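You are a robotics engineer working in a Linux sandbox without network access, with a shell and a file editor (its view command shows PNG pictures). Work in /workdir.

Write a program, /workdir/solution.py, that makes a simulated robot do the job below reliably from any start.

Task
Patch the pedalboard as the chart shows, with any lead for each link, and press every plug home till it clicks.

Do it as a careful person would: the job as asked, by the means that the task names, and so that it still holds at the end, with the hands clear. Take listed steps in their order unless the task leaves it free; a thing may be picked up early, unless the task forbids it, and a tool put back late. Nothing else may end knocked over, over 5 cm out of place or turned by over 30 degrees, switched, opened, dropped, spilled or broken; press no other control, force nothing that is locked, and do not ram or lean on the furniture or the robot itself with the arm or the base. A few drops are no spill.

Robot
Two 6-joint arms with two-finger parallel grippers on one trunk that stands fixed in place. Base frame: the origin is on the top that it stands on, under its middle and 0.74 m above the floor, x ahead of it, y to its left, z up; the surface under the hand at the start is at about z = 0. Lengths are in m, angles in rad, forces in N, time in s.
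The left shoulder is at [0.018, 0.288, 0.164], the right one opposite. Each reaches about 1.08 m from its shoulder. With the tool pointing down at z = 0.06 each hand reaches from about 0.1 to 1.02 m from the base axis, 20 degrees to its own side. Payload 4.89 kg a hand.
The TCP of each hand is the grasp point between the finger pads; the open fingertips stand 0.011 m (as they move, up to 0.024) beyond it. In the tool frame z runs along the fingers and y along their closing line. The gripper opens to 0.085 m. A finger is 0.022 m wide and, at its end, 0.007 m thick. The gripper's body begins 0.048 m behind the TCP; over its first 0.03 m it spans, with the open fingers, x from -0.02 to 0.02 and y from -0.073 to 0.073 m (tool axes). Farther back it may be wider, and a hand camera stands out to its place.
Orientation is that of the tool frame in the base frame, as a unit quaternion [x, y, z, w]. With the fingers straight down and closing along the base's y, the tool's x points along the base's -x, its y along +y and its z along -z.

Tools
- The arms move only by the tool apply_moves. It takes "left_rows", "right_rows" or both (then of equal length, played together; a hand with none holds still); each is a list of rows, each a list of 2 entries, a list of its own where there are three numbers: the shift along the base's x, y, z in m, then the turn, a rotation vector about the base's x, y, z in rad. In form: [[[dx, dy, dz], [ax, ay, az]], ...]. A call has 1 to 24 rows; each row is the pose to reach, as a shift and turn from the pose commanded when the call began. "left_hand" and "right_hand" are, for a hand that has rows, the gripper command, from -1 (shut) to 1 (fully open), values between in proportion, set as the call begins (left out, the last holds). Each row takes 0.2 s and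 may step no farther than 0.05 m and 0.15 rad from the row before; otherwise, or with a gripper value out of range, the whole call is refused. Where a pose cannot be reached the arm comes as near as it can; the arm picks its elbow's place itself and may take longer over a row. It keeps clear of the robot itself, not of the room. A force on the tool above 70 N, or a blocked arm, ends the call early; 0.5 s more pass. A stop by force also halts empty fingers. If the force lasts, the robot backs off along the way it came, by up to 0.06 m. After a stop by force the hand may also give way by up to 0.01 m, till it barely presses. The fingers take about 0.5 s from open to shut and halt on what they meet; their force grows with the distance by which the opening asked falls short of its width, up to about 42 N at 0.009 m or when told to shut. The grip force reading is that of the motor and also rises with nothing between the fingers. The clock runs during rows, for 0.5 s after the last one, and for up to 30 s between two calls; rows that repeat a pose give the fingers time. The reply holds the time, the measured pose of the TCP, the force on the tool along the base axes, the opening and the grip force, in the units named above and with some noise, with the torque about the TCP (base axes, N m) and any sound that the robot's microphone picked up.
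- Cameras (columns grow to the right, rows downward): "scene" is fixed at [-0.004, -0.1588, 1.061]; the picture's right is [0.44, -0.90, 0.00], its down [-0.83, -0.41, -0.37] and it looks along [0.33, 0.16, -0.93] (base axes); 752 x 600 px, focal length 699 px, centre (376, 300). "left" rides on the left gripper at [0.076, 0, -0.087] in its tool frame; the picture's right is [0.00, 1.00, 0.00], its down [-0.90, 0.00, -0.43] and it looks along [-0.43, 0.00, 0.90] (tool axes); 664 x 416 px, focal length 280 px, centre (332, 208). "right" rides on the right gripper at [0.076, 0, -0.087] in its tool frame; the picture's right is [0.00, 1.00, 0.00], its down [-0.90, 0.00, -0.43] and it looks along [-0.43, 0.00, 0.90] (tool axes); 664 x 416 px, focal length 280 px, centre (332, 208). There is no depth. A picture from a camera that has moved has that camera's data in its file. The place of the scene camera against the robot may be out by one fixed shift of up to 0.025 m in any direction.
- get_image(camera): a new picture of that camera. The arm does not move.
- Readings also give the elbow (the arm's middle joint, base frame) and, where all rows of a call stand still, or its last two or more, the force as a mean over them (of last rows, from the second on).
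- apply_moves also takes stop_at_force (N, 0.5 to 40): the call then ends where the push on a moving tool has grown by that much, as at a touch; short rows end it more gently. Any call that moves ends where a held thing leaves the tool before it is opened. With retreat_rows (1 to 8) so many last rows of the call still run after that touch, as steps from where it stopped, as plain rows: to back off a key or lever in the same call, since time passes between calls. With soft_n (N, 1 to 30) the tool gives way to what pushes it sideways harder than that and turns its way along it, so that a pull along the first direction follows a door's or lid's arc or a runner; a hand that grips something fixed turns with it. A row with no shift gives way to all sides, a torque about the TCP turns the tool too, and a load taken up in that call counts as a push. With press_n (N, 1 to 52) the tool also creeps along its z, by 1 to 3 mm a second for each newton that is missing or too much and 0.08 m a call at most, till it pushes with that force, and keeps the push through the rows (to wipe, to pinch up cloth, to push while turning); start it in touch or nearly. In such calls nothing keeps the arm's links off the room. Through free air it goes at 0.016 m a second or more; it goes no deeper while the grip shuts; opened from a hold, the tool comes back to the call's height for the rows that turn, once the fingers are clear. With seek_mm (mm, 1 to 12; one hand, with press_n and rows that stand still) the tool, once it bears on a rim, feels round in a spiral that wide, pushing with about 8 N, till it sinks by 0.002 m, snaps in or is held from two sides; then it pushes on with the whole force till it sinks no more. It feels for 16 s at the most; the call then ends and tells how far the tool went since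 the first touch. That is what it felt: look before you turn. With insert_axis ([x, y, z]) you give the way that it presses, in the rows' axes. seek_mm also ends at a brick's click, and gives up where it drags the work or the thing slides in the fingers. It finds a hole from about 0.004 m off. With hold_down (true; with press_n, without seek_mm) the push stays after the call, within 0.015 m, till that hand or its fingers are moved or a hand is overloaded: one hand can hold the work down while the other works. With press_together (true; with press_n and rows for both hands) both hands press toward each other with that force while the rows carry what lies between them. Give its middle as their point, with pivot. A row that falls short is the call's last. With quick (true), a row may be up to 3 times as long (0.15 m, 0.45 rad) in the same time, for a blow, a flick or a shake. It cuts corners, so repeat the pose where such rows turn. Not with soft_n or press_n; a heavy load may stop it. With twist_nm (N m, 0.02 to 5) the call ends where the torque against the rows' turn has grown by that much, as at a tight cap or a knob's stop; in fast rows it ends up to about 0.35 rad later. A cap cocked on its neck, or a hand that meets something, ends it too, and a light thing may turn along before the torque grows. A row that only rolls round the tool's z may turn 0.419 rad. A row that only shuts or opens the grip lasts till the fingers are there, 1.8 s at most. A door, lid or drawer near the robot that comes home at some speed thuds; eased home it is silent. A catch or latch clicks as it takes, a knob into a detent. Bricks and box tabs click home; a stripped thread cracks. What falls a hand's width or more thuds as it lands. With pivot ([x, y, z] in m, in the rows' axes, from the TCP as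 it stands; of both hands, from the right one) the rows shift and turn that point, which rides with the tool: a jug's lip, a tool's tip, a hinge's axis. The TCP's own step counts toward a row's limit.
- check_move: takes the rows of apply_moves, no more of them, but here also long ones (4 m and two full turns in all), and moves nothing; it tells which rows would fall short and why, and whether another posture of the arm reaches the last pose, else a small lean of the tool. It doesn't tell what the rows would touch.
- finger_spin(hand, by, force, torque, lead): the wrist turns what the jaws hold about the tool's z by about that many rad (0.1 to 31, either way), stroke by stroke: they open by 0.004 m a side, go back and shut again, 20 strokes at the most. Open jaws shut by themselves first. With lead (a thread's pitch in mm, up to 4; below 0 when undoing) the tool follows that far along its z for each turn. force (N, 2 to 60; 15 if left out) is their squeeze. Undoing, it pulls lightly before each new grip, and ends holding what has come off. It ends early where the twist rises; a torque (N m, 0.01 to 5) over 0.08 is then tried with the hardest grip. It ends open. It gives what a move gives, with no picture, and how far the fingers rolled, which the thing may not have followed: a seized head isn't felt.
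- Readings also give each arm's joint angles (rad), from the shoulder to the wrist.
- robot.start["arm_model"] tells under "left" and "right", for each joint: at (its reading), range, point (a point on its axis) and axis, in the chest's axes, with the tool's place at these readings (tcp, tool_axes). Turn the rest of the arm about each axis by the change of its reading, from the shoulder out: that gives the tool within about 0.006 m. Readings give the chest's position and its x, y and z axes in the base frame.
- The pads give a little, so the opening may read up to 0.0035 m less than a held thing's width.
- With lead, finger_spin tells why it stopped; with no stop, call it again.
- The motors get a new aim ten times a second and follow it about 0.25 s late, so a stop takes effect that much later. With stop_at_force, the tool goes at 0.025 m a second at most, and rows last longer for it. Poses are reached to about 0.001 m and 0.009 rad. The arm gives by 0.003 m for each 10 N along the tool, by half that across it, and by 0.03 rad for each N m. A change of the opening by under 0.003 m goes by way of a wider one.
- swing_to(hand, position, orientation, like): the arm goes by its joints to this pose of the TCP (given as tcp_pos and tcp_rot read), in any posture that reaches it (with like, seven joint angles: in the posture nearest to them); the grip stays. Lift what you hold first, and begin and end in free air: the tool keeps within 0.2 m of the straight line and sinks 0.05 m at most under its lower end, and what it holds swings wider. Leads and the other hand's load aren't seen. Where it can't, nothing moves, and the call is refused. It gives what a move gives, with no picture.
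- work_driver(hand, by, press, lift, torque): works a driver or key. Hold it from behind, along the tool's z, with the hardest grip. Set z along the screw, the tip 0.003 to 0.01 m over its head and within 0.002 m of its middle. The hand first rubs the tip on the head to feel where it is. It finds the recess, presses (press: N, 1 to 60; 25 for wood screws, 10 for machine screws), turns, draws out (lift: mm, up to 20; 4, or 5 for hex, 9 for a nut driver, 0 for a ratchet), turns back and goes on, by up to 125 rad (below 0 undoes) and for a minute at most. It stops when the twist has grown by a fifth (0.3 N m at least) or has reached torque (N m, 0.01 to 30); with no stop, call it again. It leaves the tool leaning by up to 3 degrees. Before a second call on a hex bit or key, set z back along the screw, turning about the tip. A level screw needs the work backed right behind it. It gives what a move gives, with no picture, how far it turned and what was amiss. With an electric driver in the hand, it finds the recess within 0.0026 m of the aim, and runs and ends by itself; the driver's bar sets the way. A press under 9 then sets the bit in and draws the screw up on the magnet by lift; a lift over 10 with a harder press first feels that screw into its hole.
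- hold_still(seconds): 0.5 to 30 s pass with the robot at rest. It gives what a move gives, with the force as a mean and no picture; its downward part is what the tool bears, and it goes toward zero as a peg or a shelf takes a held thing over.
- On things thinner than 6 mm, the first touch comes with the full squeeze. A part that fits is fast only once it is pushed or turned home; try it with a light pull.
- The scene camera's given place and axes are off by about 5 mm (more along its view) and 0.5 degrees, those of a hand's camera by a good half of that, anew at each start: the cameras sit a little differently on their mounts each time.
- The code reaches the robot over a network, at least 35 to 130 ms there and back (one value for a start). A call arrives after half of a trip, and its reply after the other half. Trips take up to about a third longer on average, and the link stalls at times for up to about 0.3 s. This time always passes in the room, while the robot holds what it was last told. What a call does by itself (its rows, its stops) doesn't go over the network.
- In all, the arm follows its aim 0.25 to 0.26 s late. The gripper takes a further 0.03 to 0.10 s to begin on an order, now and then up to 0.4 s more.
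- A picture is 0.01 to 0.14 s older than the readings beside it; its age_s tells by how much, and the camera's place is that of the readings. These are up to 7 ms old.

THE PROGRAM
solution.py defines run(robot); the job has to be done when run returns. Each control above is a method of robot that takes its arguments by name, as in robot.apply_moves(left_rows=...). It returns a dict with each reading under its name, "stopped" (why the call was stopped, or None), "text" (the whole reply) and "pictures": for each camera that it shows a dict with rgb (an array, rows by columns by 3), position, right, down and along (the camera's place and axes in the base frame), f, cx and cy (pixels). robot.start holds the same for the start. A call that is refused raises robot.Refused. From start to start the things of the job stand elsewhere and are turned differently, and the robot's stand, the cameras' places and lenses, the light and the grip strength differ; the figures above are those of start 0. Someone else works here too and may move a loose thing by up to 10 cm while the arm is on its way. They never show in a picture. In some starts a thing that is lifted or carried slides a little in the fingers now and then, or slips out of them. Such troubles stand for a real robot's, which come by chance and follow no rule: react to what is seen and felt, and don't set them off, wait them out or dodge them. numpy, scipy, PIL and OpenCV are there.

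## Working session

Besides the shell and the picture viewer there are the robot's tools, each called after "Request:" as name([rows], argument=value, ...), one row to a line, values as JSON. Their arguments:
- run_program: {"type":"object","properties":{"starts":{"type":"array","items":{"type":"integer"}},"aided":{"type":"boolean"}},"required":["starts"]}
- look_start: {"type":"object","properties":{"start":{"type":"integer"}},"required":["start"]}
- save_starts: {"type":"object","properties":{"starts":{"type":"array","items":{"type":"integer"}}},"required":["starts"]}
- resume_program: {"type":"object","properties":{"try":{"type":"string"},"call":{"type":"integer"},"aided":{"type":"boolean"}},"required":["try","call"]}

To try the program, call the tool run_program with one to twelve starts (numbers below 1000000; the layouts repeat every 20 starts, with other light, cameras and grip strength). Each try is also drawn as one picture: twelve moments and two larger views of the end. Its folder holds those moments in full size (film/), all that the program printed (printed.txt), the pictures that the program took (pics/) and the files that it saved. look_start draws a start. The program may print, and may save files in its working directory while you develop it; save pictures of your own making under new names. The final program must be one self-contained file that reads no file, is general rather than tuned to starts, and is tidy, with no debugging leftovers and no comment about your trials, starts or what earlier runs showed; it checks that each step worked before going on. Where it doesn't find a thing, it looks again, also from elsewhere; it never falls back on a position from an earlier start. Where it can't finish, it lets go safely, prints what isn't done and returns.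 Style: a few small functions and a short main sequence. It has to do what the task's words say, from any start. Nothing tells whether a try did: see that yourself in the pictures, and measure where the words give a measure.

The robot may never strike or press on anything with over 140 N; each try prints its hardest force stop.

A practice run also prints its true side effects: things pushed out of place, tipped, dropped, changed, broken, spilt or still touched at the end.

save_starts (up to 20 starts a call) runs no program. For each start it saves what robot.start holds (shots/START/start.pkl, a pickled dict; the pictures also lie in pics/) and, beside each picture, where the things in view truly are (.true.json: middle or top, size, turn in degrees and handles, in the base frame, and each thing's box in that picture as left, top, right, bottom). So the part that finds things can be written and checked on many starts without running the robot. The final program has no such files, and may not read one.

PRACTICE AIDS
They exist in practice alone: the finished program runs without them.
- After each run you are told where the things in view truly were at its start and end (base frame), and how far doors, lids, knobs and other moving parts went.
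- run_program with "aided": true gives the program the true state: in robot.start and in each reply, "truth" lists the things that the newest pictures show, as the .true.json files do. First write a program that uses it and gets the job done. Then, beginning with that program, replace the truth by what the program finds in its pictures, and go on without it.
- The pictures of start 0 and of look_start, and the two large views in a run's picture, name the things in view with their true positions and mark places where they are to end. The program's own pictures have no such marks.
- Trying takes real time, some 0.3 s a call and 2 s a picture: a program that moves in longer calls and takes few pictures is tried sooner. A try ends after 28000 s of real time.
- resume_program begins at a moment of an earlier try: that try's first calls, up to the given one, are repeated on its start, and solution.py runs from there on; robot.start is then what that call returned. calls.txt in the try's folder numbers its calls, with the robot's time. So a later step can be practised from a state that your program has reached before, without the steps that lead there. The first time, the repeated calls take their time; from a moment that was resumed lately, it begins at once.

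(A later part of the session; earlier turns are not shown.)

View /workdir/dev/b.png

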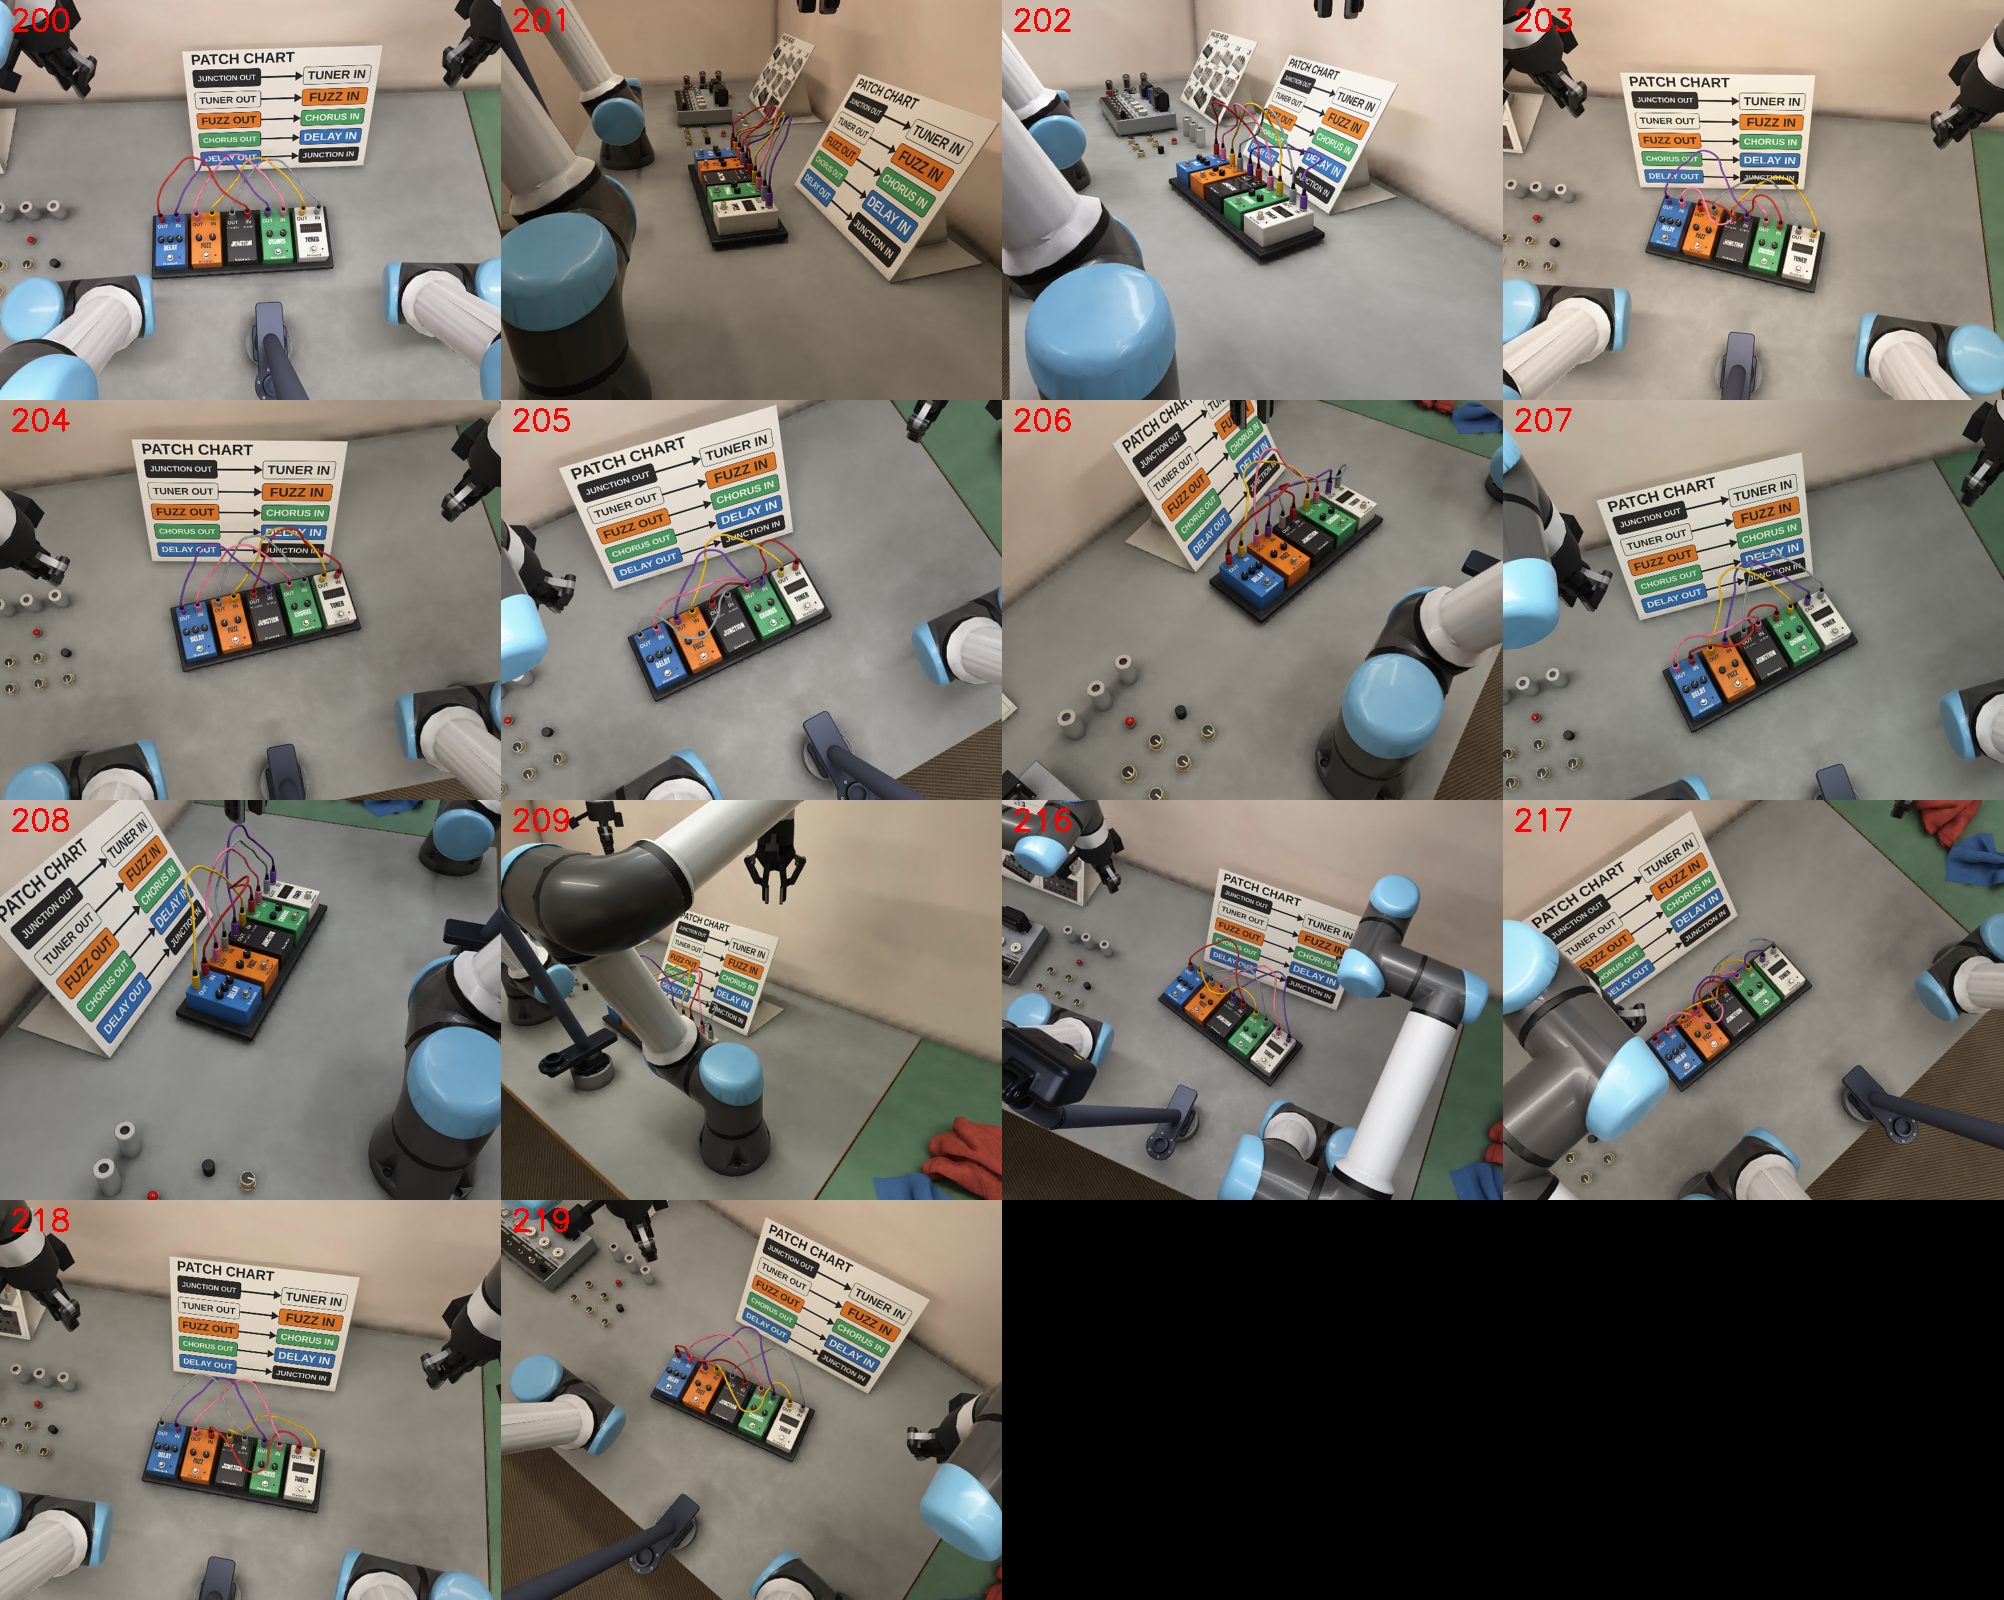

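Request:
run_program(starts=[51200,73401,12342,90803,440106,265409,831211,600714,377715,958816,148017,719919])

```text
start 51200: the program ran to its end; ended at 692 s after 567 calls; force stops 0; side effects: none; picture: runs/040_start51200/film.png
truly, at the start (base frame, m): red patch lead middle [0.165, 0.269, 0.003]; red jack plug middle [0.048, 0.238, 0.007], turned -86.0 degrees; yellow patch lead middle [0.323, 0.364, 0.003]; yellow jack plug middle [0.204, 0.346, 0.007], turned -71.0 degrees; yellow jack plug middle [0.218, 0.305, 0.007], turned -72.0 degrees; purple patch lead middle [0.213, -0.181, 0.003]; purple jack plug middle [0.093, -0.167, 0.007], turned -86.0 degrees; purple jack plug middle [0.095, -0.211, 0.007], turned -86.0 degrees; grey patch lead middle [0.268, -0.302, 0.003]; grey jack plug middle [0.151, -0.272, 0.007], turned -94.0 degrees; grey jack plug middle [0.148, -0.316, 0.007], turned -94.0 degrees; pink patch lead middle [0.346, -0.429, 0.003]; pink jack plug middle [0.225, -0.418, 0.007], turned -85.0 degrees; pink jack plug middle [0.229, -0.462, 0.007], turned -85.0 degrees; patch chart middle [0.515, -0.052, 0.133], turned -90.0 degrees
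truly, at the end (base frame, m): red patch lead middle [0.315, 0.139, 0.151]; red jack plug middle [0.271, 0.223, 0.071], turned -90.0 degrees; red jack plug middle [0.274, 0.034, 0.071], turned 16.0 degrees; yellow patch lead middle [0.321, 0.004, 0.145]; yellow jack plug middle [0.273, 0.111, 0.071], turned -160.0 degrees; yellow jack plug middle [0.276, -0.088, 0.071], turned -39.0 degrees; purple patch lead middle [0.326, 0.091, 0.148]; purple jack plug middle [0.271, 0.189, 0.071], turned -107.0 degrees; purple jack plug middle [0.275, -0.011, 0.071], turned 2.0 degrees; grey patch lead middle [0.323, -0.017, 0.145]; grey jack plug middle [0.277, -0.122, 0.071], turned 20.0 degrees; grey jack plug middle [0.273, 0.068, 0.071], turned -162.0 degrees; pink patch lead middle [0.329, 0.054, 0.144]; pink jack plug middle [0.275, -0.045, 0.071], turned 13.0 degrees; pink jack plug middle [0.272, 0.146, 0.071], turned -147.0 degrees
Trying again: a plug sits badly in the fingers

start 73401: the program ran to its end; ended at 649 s after 533 calls; force stops 0; side effects: none; picture: runs/040_start73401/film.png
truly, at the start (base frame, m): red patch lead middle [0.24, 0.268, 0.038]; red jack plug middle [0.152, 0.329, 0.007], turned -114.0 degrees; red jack plug middle [0.134, 0.289, 0.007], turned -114.0 degrees; yellow patch lead middle [0.359, 0.416, 0.003]; yellow jack plug middle [0.239, 0.404, 0.007], turned -74.0 degrees; yellow jack plug middle [0.251, 0.362, 0.007], turned -74.0 degrees; purple patch lead middle [0.241, -0.01, 0.003]; purple jack plug middle [0.123, -0.037, 0.007], turned -67.0 degrees; purple jack plug middle [0.14, -0.077, 0.007], turned -67.0 degrees; grey patch lead middle [0.356, -0.203, 0.003]; grey jack plug middle [0.24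, -0.238, 0.007], turned -63.0 degrees; grey jack plug middle [0.26, -0.277, 0.007], turned -63.0 degrees; pink patch lead middle [0.448, -0.405, 0.003]; pink jack plug middle [0.343, -0.344, 0.007], turned -110.0 degrees; pink jack plug middle [0.329, -0.386, 0.007], turned -110.0 degrees; patch chart middle [0.596, -0.04, 0.133], turned -83.0 degrees
truly, at the end (base frame, m): red patch lead middle [0.39, 0.188, 0.145]; red jack plug middle [0.343, 0.28, 0.071], turned 120.0 degrees; red jack plug middle [0.353, 0.09, 0.071], turned 62.0 degrees; yellow patch lead middle [0.393, 0.142, 0.156]; yellow jack plug middle [0.345, 0.246, 0.071], turned -147.0 degrees; yellow jack plug middle [0.355, 0.047, 0.071], turned -21.0 degrees; purple patch lead middle [0.392, 0.032, 0.164]; purple jack plug middle [0.361, -0.065, 0.071], turned 8.0 degrees; purple jack plug middle [0.351, 0.125, 0.071], turned -155.0 degrees; grey patch lead middle [0.392, 0.07, 0.159]; grey jack plug middle [0.359, -0.031, 0.071], turned 8.0 degrees; grey jack plug middle [0.349, 0.168, 0.071], turned -155.0 degrees; pink patch lead middle [0.396, 0.121, 0.153]; pink jack plug middle [0.357, 0.012, 0.071], turned 15.0 degrees; pink jack plug middle [0.347, 0.202, 0.071], turned -141.0 degrees

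start 12342: the program ran to its end; ended at 622 s after 461 calls; force stops 0; side effects: none; picture: runs/040_start12342/film.png
truly, at the start (base frame, m): red patch lead middle [0.307, 0.384, 0.003]; red jack plug middle [0.221, 0.469, 0.007], turned -124.0 degrees; red jack plug middle [0.196, 0.433, 0.007], turned -124.0 degrees; yellow patch lead middle [0.311, 0.3, 0.003]; yellow jack plug middle [0.192, 0.317, 0.007], turned -90.0 degrees; yellow jack plug middle [0.192, 0.273, 0.007], turned -90.0 degrees; purple patch lead middle [0.526, -0.154, 0.003]; purple jack plug middle [0.405, -0.157, 0.007], turned -78.0 degrees; purple jack plug middle [0.414, -0.2, 0.007], turned -78.0 degrees; grey patch lead middle [0.364, -0.136, 0.003]; grey jack plug middle [0.243, -0.156, 0.007], turned -72.0 degrees; grey jack plug middle [0.26, -0.197, 0.007], turned -68.0 degrees; pink patch lead middle [0.523, -0.337, 0.003]; pink jack plug middle [0.402, -0.351, 0.007], turned -73.0 degrees; pink jack plug middle [0.415, -0.393, 0.007], turned -73.0 degrees; patch chart middle [0.655, 0.2, 0.133], turned -88.0 degrees
truly, at the end (base frame, m): red patch lead middle [0.421, 0.174, 0.171]; red jack plug middle [0.448, 0.083, 0.071], turned -12.0 degrees; red jack plug middle [0.424, 0.271, 0.071], turned -172.0 degrees; yellow patch lead middle [0.449, 0.097, 0.174]; yellow jack plug middle [0.457, 0.005, 0.071], turned 12.0 degrees; yellow jack plug middle [0.434, 0.194, 0.071], turned 180.0 degrees; purple patch lead middle [0.492, 0.019, 0.118]; purple jack plug middle [0.444, 0.117, 0.071], turned -132.0 degrees; purple jack plug middle [0.467, -0.072, 0.071], turned 2.0 degrees; grey patch lead middle [0.459, 0.061, 0.173]; grey jack plug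 middle [0.463, -0.038, 0.071], turned 11.0 degrees; grey jack plug middle [0.438, 0.16, 0.071], turned -154.0 degrees; pink patch lead middle [0.441, 0.136, 0.172]; pink jack plug middle [0.453, 0.039, 0.071], turned 12.0 degrees; pink jack plug middle [0.429, 0.238, 0.071], turned -153.0 degrees

start 90803: the program ran to its end; ended at 628 s after 492 calls; force stops 0; side effects: none; picture: runs/040_start90803/film.png
truly, at the start (base frame, m): red patch lead middle [0.454, 0.375, 0.003]; yellow patch lead middle [0.221, 0.245, 0.003]; purple patch lead middle [0.222, -0.244, 0.003]; grey patch lead middle [0.413, -0.39, 0.003]; grey jack plug middle [0.334, -0.298, 0.007], turned -129.0 degrees; grey jack plug middle [0.306, -0.333, 0.007], turned -129.0 degrees; pink patch lead middle [0.282, -0.358, 0.003]; patch chart middle [0.529, 0.1, 0.133], turned -85.0 degrees; pedalboard middle [0.29, 0.04, 0.039], turned -98.0 degrees; valve shield middle [0.37, 0.476, 0.029], turned -90.0 degrees
truly, at the end (base frame, m): red patch lead middle [0.317, 0.069, 0.143]; red jack plug middle [0.325, -0.027, 0.071], turned -28.0 degrees; red jack plug middle [0.353, 0.171, 0.071], turned 164.0 degrees; yellow patch lead middle [0.356, -0.048, 0.167]; yellow jack plug middle [0.309, -0.138, 0.071], turned -20.0 degrees; yellow jack plug middle [0.336, 0.05, 0.071], turned 164.0 degrees; purple patch lead middle [0.382, 0.111, 0.161]; purple jack plug middle [0.357, 0.205, 0.071], turned -118.0 degrees; purple jack plug middle [0.331, 0.017, 0.071], turned 10.0 degrees; grey patch lead middle [0.359, -0.011, 0.166]; grey jack plug middle [0.314, -0.104, 0.071], turned 18.0 degrees; grey jack plug middle [0.342, 0.094, 0.071], turned -173.0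 degrees; pink patch lead middle [0.367, 0.032, 0.167]; pink jack plug middle [0.347, 0.127, 0.071], turned -135.0 degrees; pink jack plug middle [0.32, -0.061, 0.071], turned -27.0 degrees

start 440106: the program ran to its end; ended at 892 s after 684 calls; force stops 0; side effects: none; picture: runs/040_start440106/film.png
truly, at the start (base frame, m): red patch lead middle [0.338, 0.453, 0.003]; red jack plug middle [0.222, 0.489, 0.007], turned -96.0 degrees; red jack plug middle [0.217, 0.445, 0.007], turned -96.0 degrees; yellow patch lead middle [0.483, 0.355, 0.003]; yellow jack plug middle [0.367, 0.388, 0.007], turned -95.0 degrees; yellow jack plug middle [0.363, 0.344, 0.007], turned -95.0 degrees; purple patch lead middle [0.45, -0.187, 0.003]; purple jack plug middle [0.333, -0.156, 0.007], turned -94.0 degrees; purple jack plug middle [0.33, -0.2, 0.007], turned -95.0 degrees; grey patch lead middle [0.28, -0.151, 0.008]; grey jack plug middle [0.171, -0.129, 0.007], turned -54.0 degrees; grey jack plug middle [0.197, -0.164, 0.007], turned -54.0 degrees; pink patch lead middle [0.296, -0.287, 0.003]; pink jack plug middle [0.176, -0.273, 0.007], turned -86.0 degrees; pink jack plug middle [0.179, -0.317, 0.007], turned -86.0 degrees; patch chart middle [0.651, 0.064, 0.133], turned -84.0 degrees
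truly, at the end (base frame, m): red patch lead middle [0.391, 0.037, 0.122]; red jack plug middle [0.406, -0.061, 0.071], turned -29.0 degrees; red jack plug middle [0.437, 0.136, 0.071], turned 164.0 degrees; yellow patch lead middle [0.451, -0.002, 0.101]; yellow jack plug middle [0.43, 0.093, 0.071], turned 173.0 degrees; yellow jack plug middle [0.4, -0.095, 0.071], turned -48.0 degrees; purple patch lead middle [0.488, 0.147, 0.146]; purple jack plug middle [0.454, 0.247, 0.071], turned -149.0 degrees; purple jack plug middle [0.424, 0.059, 0.071], turned -15.0 degrees; grey patch lead middle [0.472, 0.082, 0.133]; grey jack plug middle [0.413, -0.018, 0.071], turned 166.0 degrees; grey jack plug middle [0.442, 0.17, 0.071], turned 103.0 degrees; pink patch lead middle [0.436, 0.113, 0.153]; pink jack plug middle [0.418, 0.016, 0.071], turned 0.0 degrees; pink jack plug middle [0.449, 0.213, 0.071], turned -170.0 degrees
Trying again: the hanging plug is not between the fingers
Trying again: the hanging plug is not between the fingers
Trying again: the hanging plug is not between the fingers
Trying again: the fingers missed the hanging plug
Trying again: a plug sits badly in the fingers
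Trying again: two plugs had to be parted first
Trying again: the plug is not where it was seen, or not in reach

start 265409: the program ran to its end; ended at 696 s after 534 calls; force stops 0; side effects: none; picture: runs/040_start265409/film.png
truly, at the start (base frame, m): red patch lead middle [0.437, 0.316, 0.003]; red jack plug middle [0.319, 0.343, 0.007], turned -93.0 degrees; red jack plug middle [0.316, 0.3, 0.007], turned -92.0 degrees; yellow patch lead middle [0.275, 0.281, 0.003]; yellow jack plug middle [0.153, 0.282, 0.007], turned -80.0 degrees; yellow jack plug middle [0.161, 0.238, 0.007], turned -80.0 degrees; purple patch lead middle [0.231, -0.275, 0.003]; purple jack plug middle [0.112, -0.256, 0.007], turned -91.0 degrees; purple jack plug middle [0.111, -0.3, 0.007], turned -91.0 degrees; grey patch lead middle [0.306, -0.37, 0.003]; grey jack plug middle [0.201, -0.309, 0.007], turned -110.0 degrees; grey jack plug middle [0.187, -0.351, 0.007], turned -110.0 degrees; pink patch lead middle [0.42, -0.449, 0.003]; pink jack plug middle [0.3, -0.466, 0.007], turned -72.0 degrees; pink jack plug middle [0.314, -0.508, 0.007], turned -72.0 degrees; patch chart middle [0.471, 0.001, 0.133], turned -91.0 degrees
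truly, at the end (base frame, m): red patch lead middle [0.292, -0.097, 0.105]; red jack plug middle [0.261, 0.001, 0.071], turned 176.0 degrees; red jack plug middle [0.242, -0.188, 0.071], turned -77.0 degrees; yellow patch lead middle [0.304, 0.008, 0.155]; yellow jack plug middle [0.274, 0.122, 0.071], turned -167.0 degrees; yellow jack plug middle [0.253, -0.077, 0.071], turned -48.0 degrees; purple patch lead middle [0.268, 0.059, 0.175]; purple jack plug middle [0.258, -0.033, 0.071], turned -19.0 degrees; purple jack plug middle [0.277, 0.156, 0.071], turned -177.0 degrees; grey patch lead middle [0.289, -0.065, 0.134]; grey jack plug middle [0.266, 0.044, 0.071], turned -142.0 degrees; grey jack plug middle [0.246, -0.155, 0.071], turned -25.0 degrees; pink patch lead middle [0.297, -0.014, 0.162]; pink jack plug middle [0.25, -0.111, 0.071], turned 3.0 degrees; pink jack plug middle [0.269, 0.078, 0.071], turned -166.0 degrees; valve shield middle [0.37, 0.426, 0.029], turned -90.0 degrees
Trying again: a plug sits badly in the fingers

start 831211: the program ran to its end; ended at 621 s after 517 calls; force stops 0; side effects: none; picture: runs/040_start831211/film.png
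truly, at the start (base frame, m): red patch lead middle [0.382, 0.333, 0.003]; red jack plug middle [0.263, 0.356, 0.007], turned -90.0 degrees; red jack plug middle [0.263, 0.312, 0.007], turned -90.0 degrees; yellow patch lead middle [0.256, 0.251, 0.003]; yellow jack plug middle [0.137, 0.273, 0.007], turned -90.0 degrees; yellow jack plug middle [0.137, 0.229, 0.007], turned -90.0 degrees; purple patch lead middle [0.228, -0.321, 0.003]; grey patch lead middle [0.336, -0.309, 0.004]; grey jack plug middle [0.217, -0.331, 0.008], turned -67.0 degrees; grey jack plug middle [0.233, -0.373, 0.007], turned -69.0 degrees; pink patch lead middle [0.306, -0.527, 0.003]; pink jack plug middle [0.203, -0.464, 0.007], turned -111.0 degrees; pink jack plug middle [0.187, -0.505, 0.007], turned -111.0 degrees; patch chart middle [0.561, 0.021, 0.133], turned -91.0 degrees; blue polishing cloth middle [0.113, -0.806, 0.015]; red t-shirt middle [0.318, -0.854, 0.026]
truly, at the end (base frame, m): red patch lead middle [0.305, -0.066, 0.165]; red jack plug middle [0.299, -0.168, 0.071], turned -36.0 degrees; red jack plug middle [0.254, 0.017, 0.071], turned 165.0 degrees; yellow patch lead middle [0.312, -0.037, 0.153]; yellow jack plug middle [0.244, 0.059, 0.071], turned -148.0 degrees; yellow jack plug middle [0.291, -0.135, 0.071], turned -42.0 degrees; purple patch lead middle [0.26, 0.072, 0.175]; purple jack plug middle [0.218, 0.168, 0.071], turned -166.0 degrees; purple jack plug middle [0.262, -0.016, 0.071], turned -22.0 degrees; grey patch lead middle [0.272, 0.049, 0.166]; grey jack plug middle [0.273, -0.059, 0.071], turned 34.0 degrees; grey jack plug middle [0.226, 0.135, 0.071], turned -151.0 degrees; pink patch lead middle [0.279, 0.005, 0.172]; pink jack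 plug middle [0.281, -0.092, 0.071], turned 5.0 degrees; pink jack plug middle [0.236, 0.093, 0.071], turned -145.0 degrees; valve shield middle [0.37, 0.426, 0.029], turned -90.0 degrees

start 600714: the program ran to its end; ended at 732 s after 629 calls; force stops 0; side effects: none; picture: runs/040_start600714/film.png
truly, at the start (base frame, m): red patch lead middle [0.327, 0.397, 0.003]; red jack plug middle [0.231, 0.472, 0.007], turned -118.0 degrees; red jack plug middle [0.211, 0.434, 0.007], turned -118.0 degrees; yellow patch lead middle [0.202, 0.216, 0.003]; yellow jack plug middle [0.113, 0.299, 0.007], turned -123.0 degrees; yellow jack plug middle [0.09, 0.262, 0.007], turned -123.0 degrees; purple patch lead middle [0.206, -0.193, 0.003]; purple jack plug middle [0.097, -0.14, 0.007], turned -106.0 degrees; purple jack plug middle [0.085, -0.182, 0.007], turned -106.0 degrees; grey patch lead middle [0.451, -0.311, 0.003]; grey jack plug middle [0.352, -0.242, 0.007], turned -114.0 degrees; grey jack plug middle [0.334, -0.282, 0.007], turned -114.0 degrees; pink patch lead middle [0.186, -0.326, 0.003]; pink jack plug middle [0.097, -0.244, 0.007], turned -122.0 degrees; valve shield middle [0.37, 0.65, 0.029], turned -90.0 degrees; valve shield middle [0.37, 0.588, 0.029], turned -90.0 degrees
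truly, at the end (base frame, m): red patch lead middle [0.35, 0.097, 0.166]; red jack plug middle [0.315, 0.197, 0.071], turned -149.0 degrees; red jack plug middle [0.31, 0.007, 0.071], turned -39.0 degrees; yellow patch lead middle [0.355, 0.143, 0.155]; yellow jack plug middle [0.311, 0.041, 0.071], turned 22.0 degrees; yellow jack plug middle [0.316, 0.241, 0.071], turned -139.0 degrees; purple patch lead middle [0.345, 0.022, 0.166]; purple jack plug middle [0.308, -0.07, 0.071], turned 18.0 degrees; purple jack plug middle [0.313, 0.12, 0.071], turned -167.0 degrees; grey patch lead middle [0.347, 0.062, 0.163]; grey jack plug middle [0.309, -0.037, 0.071], turned 5.0 degrees; grey jack plug middle [0.314, 0.164, 0.071], turned -163.0 degrees; pink patch lead middle [0.351, 0.179, 0.166]; pink jack plug middle [0.317, 0.275, 0.071], turned -126.0 degrees; pink jack plug middle [0.312, 0.085, 0.071], turned -28.0 degrees
Trying again: a plug sits badly in the fingers
Trying again: a plug sits badly in the fingers
Trying again: the plug is not where it was seen, or not in reach

start 377715: the program ran to its end; ended at 647 s after 471 calls; force stops 0; side effects: none; picture: runs/040_start377715/film.png
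truly, at the start (base frame, m): red patch lead middle [0.304, 0.472, 0.003]; red jack plug middle [0.185, 0.45, 0.007], turned -69.0 degrees; red jack plug middle [0.201, 0.409, 0.007], turned -69.0 degrees; yellow patch lead middle [0.502, 0.358, 0.003]; yellow jack plug middle [0.389, 0.386, 0.007], turned -96.0 degrees; yellow jack plug middle [0.385, 0.342, 0.007], turned -96.0 degrees; purple patch lead middle [0.414, -0.194, 0.003]; purple jack plug middle [0.297, -0.165, 0.007], turned -93.0 degrees; purple jack plug middle [0.294, -0.209, 0.007], turned -93.0 degrees; grey patch lead middle [0.407, -0.265, 0.003]; grey jack plug middle [0.289, -0.243, 0.007], turned -90.0 degrees; grey jack plug middle [0.288, -0.286, 0.007], turned -90.0 degrees; pink patch lead middle [0.292, -0.322, 0.003]; pink jack plug middle [0.17, -0.325, 0.007], turned -75.0 degrees; pink jack plug middle [0.181, -0.368, 0.007], turned -75.0 degrees; patch chart middle [0.638, 0.161, 0.133], turned -98.0 degrees
truly, at the end (base frame, m): red patch lead middle [0.361, 0.034, 0.125]; red jack plug middle [0.355, -0.063, 0.071], turned -36.0 degrees; red jack plug middle [0.414, 0.129, 0.071], turned 150.0 degrees; yellow patch lead middle [0.407, -0.01, 0.095]; yellow jack plug middle [0.401, 0.087, 0.071], turned 153.0 degrees; yellow jack plug middle [0.345, -0.095, 0.071], turned -41.0 degrees; purple patch lead middle [0.446, 0.058, 0.138]; purple jack plug middle [0.424, 0.161, 0.071], turned -158.0 degrees; purple jack plug middle [0.368, -0.02, 0.071], turned -18.0 degrees; grey patch lead middle [0.408, 0.105, 0.173]; grey jack plug middle [0.378, 0.012, 0.071], turned -9.0 degrees; grey jack plug middle [0.437, 0.203, 0.071], turned -178.0 degrees; pink patch lead middle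 [0.407, 0.149, 0.172]; pink jack plug middle [0.391, 0.054, 0.071], turned -12.0 degrees; pink jack plug middle [0.447, 0.236, 0.071], turned 177.0 degrees

start 958816: the program ran to its end; ended at 657 s after 505 calls; force stops 0; side effects: none; picture: runs/040_start958816/film.png
truly, at the start (base frame, m): red patch lead middle [0.216, 0.329, 0.003]; red jack plug middle [0.099, 0.298, 0.007], turned -64.0 degrees; red jack plug middle [0.118, 0.258, 0.007], turned -64.0 degrees; yellow patch lead middle [0.361, 0.305, 0.003]; yellow jack plug middle [0.24, 0.303, 0.007], turned -79.0 degrees; yellow jack plug middle [0.248, 0.26, 0.007], turned -79.0 degrees; purple patch lead middle [0.227, -0.198, 0.003]; purple jack plug middle [0.104, -0.188, 0.007], turned -77.0 degrees; purple jack plug middle [0.114, -0.231, 0.007], turned -77.0 degrees; grey patch lead middle [0.295, -0.404, 0.003]; grey jack plug middle [0.197, -0.333, 0.007], turned -117.0 degrees; grey jack plug middle [0.177, -0.372, 0.007], turned -117.0 degrees; pink patch lead middle [0.43, -0.529, 0.003]; pink jack plug middle [0.333, -0.456, 0.007], turned -116.0 degrees; pink jack plug middle [0.313, -0.496, 0.007], turned -116.0 degrees; patch chart middle [0.56, -0.055, 0.133], turned -89.0 degrees
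truly, at the end (base frame, m): red patch lead middle [0.41, 0.053, 0.16]; red jack plug middle [0.395, 0.154, 0.071], turned -158.0 degrees; red jack plug middle [0.346, -0.029, 0.071], turned -14.0 degrees; yellow patch lead middle [0.353, 0.028, 0.16]; yellow jack plug middle [0.335, -0.072, 0.071], turned -30.0 degrees; yellow jack plug middle [0.386, 0.121, 0.071], turned 157.0 degrees; purple patch lead middle [0.375, -0.094, 0.155]; purple jack plug middle [0.306, -0.18, 0.071], turned -3.0 degrees; purple jack plug middle [0.355, 0.004, 0.071], turned 141.0 degrees; grey patch lead middle [0.382, -0.024, 0.166]; grey jack plug middle [0.326, -0.105, 0.071], turned -3.0 degrees; grey jack plug middle [0.375, 0.079, 0.071], turned -175.0 degrees; pink patch lead middle [0.381, -0.059, 0.155]; pink jack plug middle [0.366, 0.046, 0.071], turned -156.0 degrees; pink jack plug middle [0.314, -0.147, 0.071], turned -21.0 degrees; valve shield middle [0.37, 0.426, 0.029], turned -90.0 degrees

start 148017: the program ran to its end; ended at 707 s after 552 calls; force stops 0; side effects: none; picture: runs/040_start148017/film.png
truly, at the start (base frame, m): red patch lead middle [0.544, 0.388, 0.003]; red jack plug middle [0.447, 0.461, 0.007], turned -116.0 degrees; red jack plug middle [0.427, 0.421, 0.007], turned -116.0 degrees; yellow patch lead middle [0.31, 0.324, 0.003]; yellow jack plug middle [0.189, 0.314, 0.007], turned -75.0 degrees; yellow jack plug middle [0.2, 0.271, 0.007], turned -75.0 degrees; purple patch lead middle [0.318, -0.172, 0.003]; purple jack plug middle [0.198, -0.15, 0.007], turned -90.0 degrees; purple jack plug middle [0.198, -0.194, 0.007], turned -90.0 degrees; grey patch lead middle [0.545, -0.261, 0.003]; grey jack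 plug middle [0.431, -0.222, 0.007], turned -98.0 degrees; grey jack plug middle [0.425, -0.265, 0.007], turned -98.0 degrees; pink patch lead middle [0.281, -0.411, 0.003]; pink jack plug middle [0.192, -0.329, 0.007], turned -122.0 degrees; pink jack plug middle [0.169, -0.367, 0.007], turned -122.0 degrees; patch chart middle [0.659, 0.116, 0.133], turned -93.0 degrees
truly, at the end (base frame, m): red patch lead middle [0.401, 0.179, 0.173]; red jack plug middle [0.406, 0.083, 0.071], turned -44.0 degrees; red jack plug middle [0.412, 0.273, 0.071], turned 141.0 degrees; yellow patch lead middle [0.451, 0.094, 0.154]; yellow jack plug middle [0.41, 0.195, 0.071], turned -173.0 degrees; yellow jack plug middle [0.403, 0.005, 0.071], turned -42.0 degrees; purple patch lead middle [0.454, 0.023, 0.152]; purple jack plug middle [0.401, -0.073, 0.071], turned 8.0 degrees; purple jack plug middle [0.407, 0.117, 0.071], turned -164.0 degrees; grey patch lead middle [0.448, 0.062, 0.153]; grey jack plug middle [0.409, 0.161, 0.071], turned -143.0 degrees; grey jack plug middle [0.402, -0.039, 0.071], turned -5.0 degrees; pink patch lead middle [0.414, 0.136, 0.141]; pink jack plug middle [0.405, 0.039, 0.071], turned 23.0 degrees; pink jack plug middle [0.411, 0.239, 0.071], turned -165.0 degrees
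Trying again: the fingers missed the plug
Trying again: a plug sits badly in the fingers
Trying again: a plug sits badly in the fingers

start 719919: the program ran to its end; ended at 642 s after 497 calls; force stops 0; side effects: none; picture: runs/040_start719919/film.png
truly, at the start (base frame, m): red patch lead middle [0.3, 0.365, 0.003]; red jack plug middle [0.209, 0.445, 0.007], turned -121.0 degrees; red jack plug middle [0.187, 0.408, 0.007], turned -121.0 degrees; yellow patch lead middle [0.532, 0.384, 0.003]; yellow jack plug middle [0.41, 0.384, 0.007], turned -80.0 degrees; yellow jack plug middle [0.418, 0.341, 0.007], turned -80.0 degrees; purple patch lead middle [0.421, -0.172, 0.003]; purple jack plug middle [0.302, -0.151, 0.007], turned -92.0 degrees; purple jack plug middle [0.301, -0.194, 0.007], turned -91.0 degrees; grey patch lead middle [0.424, -0.235, 0.003]; grey jack plug middle [0.302, -0.236, 0.007], turned -78.0 degrees; grey jack plug middle [0.312, -0.279, 0.007], turned -78.0 degrees; pink patch lead middle [0.383, -0.439, 0.003]; pink jack plug middle [0.291, -0.36, 0.007], turned -120.0 degrees; pink jack plug middle [0.269, -0.398, 0.007], turned -120.0 degrees; patch chart middle [0.645, 0.049, 0.133], turned -83.0 degrees
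truly, at the end (base frame, m): red patch lead middle [0.346, 0.132, 0.148]; red jack plug middle [0.383, 0.044, 0.071], turned 9.0 degrees; red jack plug middle [0.336, 0.238, 0.071], turned -144.0 degrees; yellow patch lead middle [0.397, 0.068, 0.171]; yellow jack plug middle [0.4, -0.032, 0.071], turned -8.0 degrees; yellow jack plug middle [0.354, 0.163, 0.071], turned -172.0 degrees; purple patch lead middle [0.375, 0.189, 0.171]; purple jack plug middle [0.328, 0.272, 0.071], turned -94.0 degrees; purple jack plug middle [0.372, 0.087, 0.071], turned 13.0 degrees; grey patch lead middle [0.407, 0.032, 0.173]; grey jack plug middle [0.408, -0.065, 0.071], turned 22.0 degrees; grey jack plug middle [0.364, 0.12, 0.071], turned -148.0 degrees; pink patch lead middle [0.388, 0.104, 0.17]; pink jack plug middle [0.39, 0.011, 0.071], turned 26.0 degrees; pink jack plug middle [0.346, 0.196, 0.071], turned -144.0 degrees
```

View /workdir/runs/040_start440106/film.png

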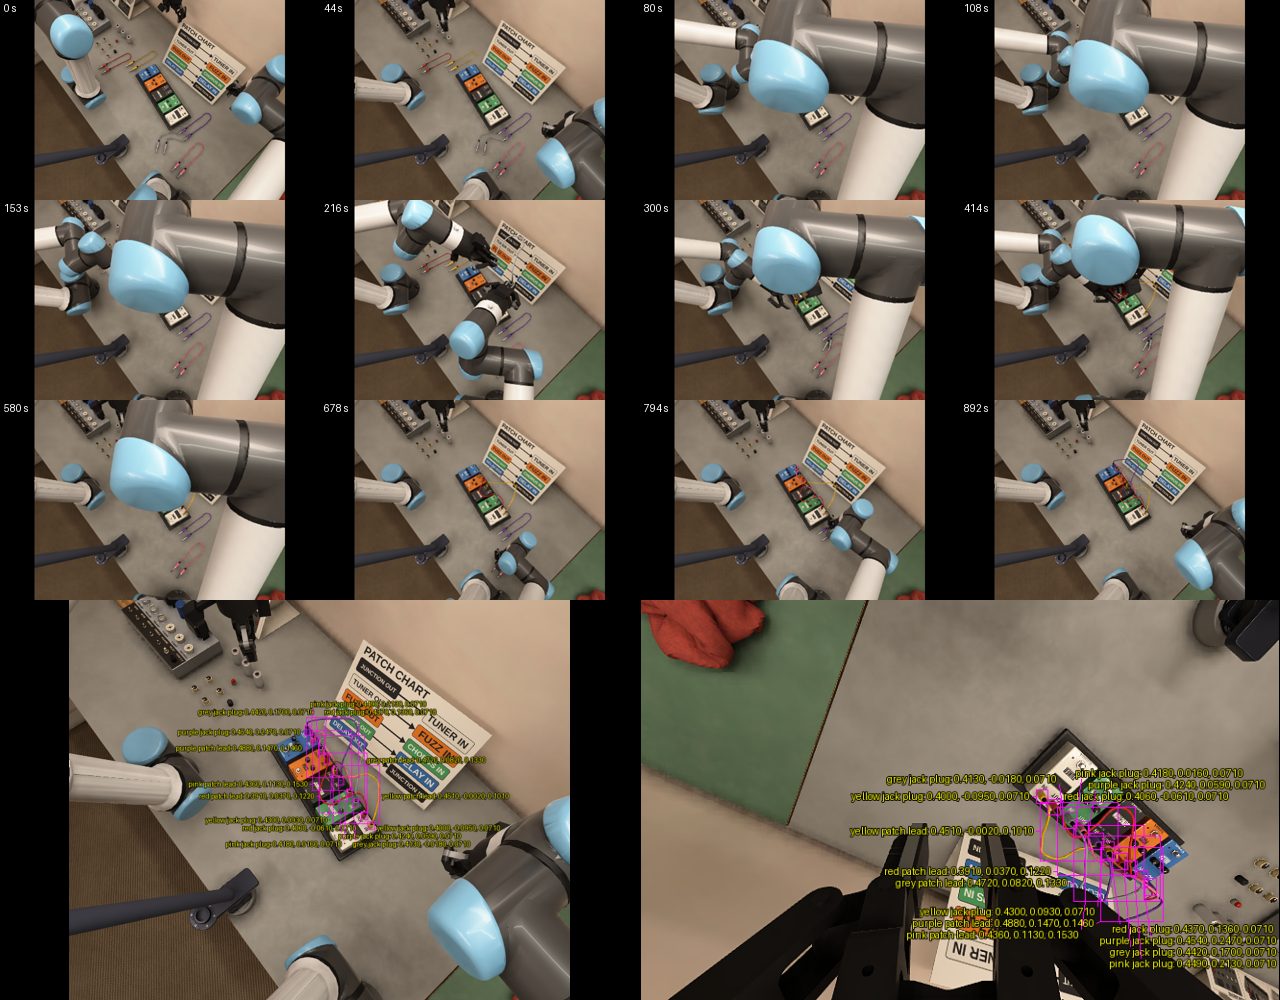

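```bash
cd /workdir; ls runs/040_start440106; grep -n "hold_still" runs/040_start440106/calls.txt | tr '\n' ';' | cut -c1-1500; echo; ls runs/040_start440106/pics/*.png | sed 's/.*\///; s/.png//' | sed -n 20,110p | tr '\n' ' '
```

```text
calls.txt
film
film.png
pics
printed.txt
solution.py
68:68 72.7 s hold_still;71:71 76.0 s hold_still;74:74 79.8 s hold_still;77:77 84.4 s hold_still;80:80 88.8 s hold_still;83:83 93.8 s hold_still;85:85 96.3 s hold_still;96:96 111.7 s hold_still;98:98 114.2 s hold_still;109:109 129.6 s hold_still;112:112 133.2 s hold_still;115:115 137.4 s hold_still;118:118 141.7 s hold_still;120:120 144.7 s hold_still;131:131 160.2 s hold_still;134:134 164.4 s hold_still;146:146 180.7 s hold_still;149:149 184.1 s hold_still;160:160 200.8 s hold_still;163:163 205.0 s hold_still;166:166 208.9 s hold_still;174:174 219.5 s hold_still;219:219 287.6 s hold_still;222:222 291.8 s hold_still;233:233 309.7 s hold_still;236:236 313.1 s hold_still;239:239 316.1 s hold_still;309:309 407.3 s hold_still;320:320 425.0 s hold_still;323:323 428.9 s hold_still;326:326 432.7 s hold_still;329:329 436.5 s hold_still;398:398 523.7 s hold_still;419:419 545.2 s hold_still;456:456 590.2 s hold_still;459:459 594.4 s hold_still;470:470 612.1 s hold_still;541:541 699.0 s hold_still;544:544 702.2 s hold_still;547:547 705.2 s hold_still;550:550 708.6 s hold_still;561:561 726.4 s hold_still;564:564 730.2 s hold_still;567:567 733.8 s hold_still;633:633 820.6 s hold_still;644:644 838.2 s hold_still;647:647 842.0 s hold_still;682:682 888.4 s hold_still;

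043_left 044_right 046_left 047_right 049_left 050_right 057_right 073_left 074_left 079_left 083_left 086_left 090_left 094_left 098_left 107_left 108_left 113_left 123_left 124_left 129_left 132_left 136_left 139_left 149_left 150_left 154_left 166_left 167_left 171_left 175_left 182_right 183_right 187_right 191_right 194_right 199_right 201_left 219_left 220_right 222_left 223_right 226_left 227_right 233_left 247_right 248_right 253_right 256_right 263_left 264_left 268_left 271_left 275_left 279_right 281_left 288_left 289_right 314_left 315_right 317_left 318_right 321_left 322_right 329_left 344_right 345_right 349_right 356_left 357_left 361_left 364_left 367_left 371_left 375_right 377_left 384_left 385_right 410_left 411_right 413_left 414_right 416_left 417_right 423_right 428_right 449_left 450_right 452_left 453_right 455_left 
```

```bash
cd /workdir && cmp solution.py dev/solution_039.py && echo same && python -m py_compile solution.py && echo compiles && wc -l solution.py && grep -nE "open\(|pickle|DEBUG|truth|imwrite|\.save\(|np\.load" solution.py; sed -n 1,25p solution.py; tail -n 70 solution.py
```

```text
same
compiles
1364 solution.py
"""Patch the pedalboard as its chart shows.

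For each link, one hand lifts a lead by a plug, and the hands take the two
plugs in turn as they hang tip down. Each hand's camera then measures how the
other hand holds its plug, and both plugs are pressed home till they click.
"""
import itertools
import time
from dataclasses import dataclass, field, replace

import cv2
import numpy as np
from scipy.optimize import least_squares
from scipy.spatial.transform import Rotation

# Lengths are in m, angles in degrees and forces in N.
HANDS = ("left", "right")
SIDE = {"left": 1, "right": -1}
OTHER = {"left": "right", "right": "left"}
UP = np.array([0.0, 0.0, 1.0])
DOWN = Rotation.from_quat([0, 1, 0, 0])

# The robot.
OPEN, AJAR = 0.085, 0.035  # openings of the fingers
BASE = np.array([0.06, 0.42, 0.0])  # the foot of the left arm's first axis
    empty = [hand for hand in HANDS if hand not in rig.grips]
    shut = [hand for hand in empty if rig.gap(hand) < 0.02]
    if shut:
        rig.grip(shut, 0.025)
    for hand in empty:
        if rig.grips and unlike(rig.pose[hand].place, HANG_AT) < 0.1:
            rig.go({hand: rig.pose[hand].moved(-0.1 * heading(rig.pose[hand].yaw))}, pace=0.02)
    rise(rig, 0.35)
    for hand in sorted(empty, key=lambda hand: SIDE[hand] * rig.pose[hand].place[1]):
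        swing_back(rig, hand)
        rig.go({hand: rest_pose(hand)})


def put_down(rig, bench):
    """Lay a lead that is still held on the table, beside the board."""
    if len(rig.grips) == 2:
        let_hang(rig, "left")
        rig.go({"left": rig.pose["left"].moved(-0.1 * heading(rig.pose["left"].yaw))})
        rig.go({"left": rest_pose("left")})
    for hand, grip in list(rig.grips.items()):
        y, lean = min(bench.board.middle[1] + SIDE[hand] * 0.31, 0.38), min(grip.lean - 90, 0) * (grip.lean > 45)
        for x, z in [(0.24, 0.55), (0.24, 0.36), (0.33, 0.1)]:
            rig.go({hand: Pose(np.array([x, y, z]), 0, lean)}, calm=True)
        rig.feel({hand: rig.pose[hand].moved(-0.07 * UP)}, 3)
        del rig.grips[hand]
        rig.grip([hand], AJAR)
        rise(rig, 0.38)


def make_link(rig, bench, link):
    """Try a link several times over, now and then starting afresh."""
    for attempt in range(12):
        try:
            if attempt:
                recover(rig)
            if attempt in (5, 9):
                put_down(rig, bench)
            return patch(rig, bench, link)
        except Trouble as trouble:
            print("Trying again:", trouble)


def come_clear(rig, bench):
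    """Lay down whatever is still held, and bring both hands to rest above the table."""
    for _ in range(3):
        try:
            recover(rig)
            return put_down(rig, bench)
        except Trouble as trouble:
            print("Trying again:", trouble)
    rig.grip(HANDS, AJAR)
    print("Not done: the hands have let go, but could not be brought to rest.")


def run(robot):
    rig = Rig(robot)
    bench = study(rig)
    if bench is None:
        print("Not done: no link is made, as the board or its chart could not be made out.")
        return
    try:
        for link in bench.links:
            make_link(rig, bench, link)
            if link not in bench.made:
                break
        come_clear(rig, bench)
    except Caught as caught:
        print("Not done: the hands are not clear, as %s." % caught)
    for out, into in bench.links[len(bench.made):]:
        print("Not done: OUT of pedal %d to IN of pedal %d, counted from the left." % (out // 2 + 1, into // 2 + 1))
```

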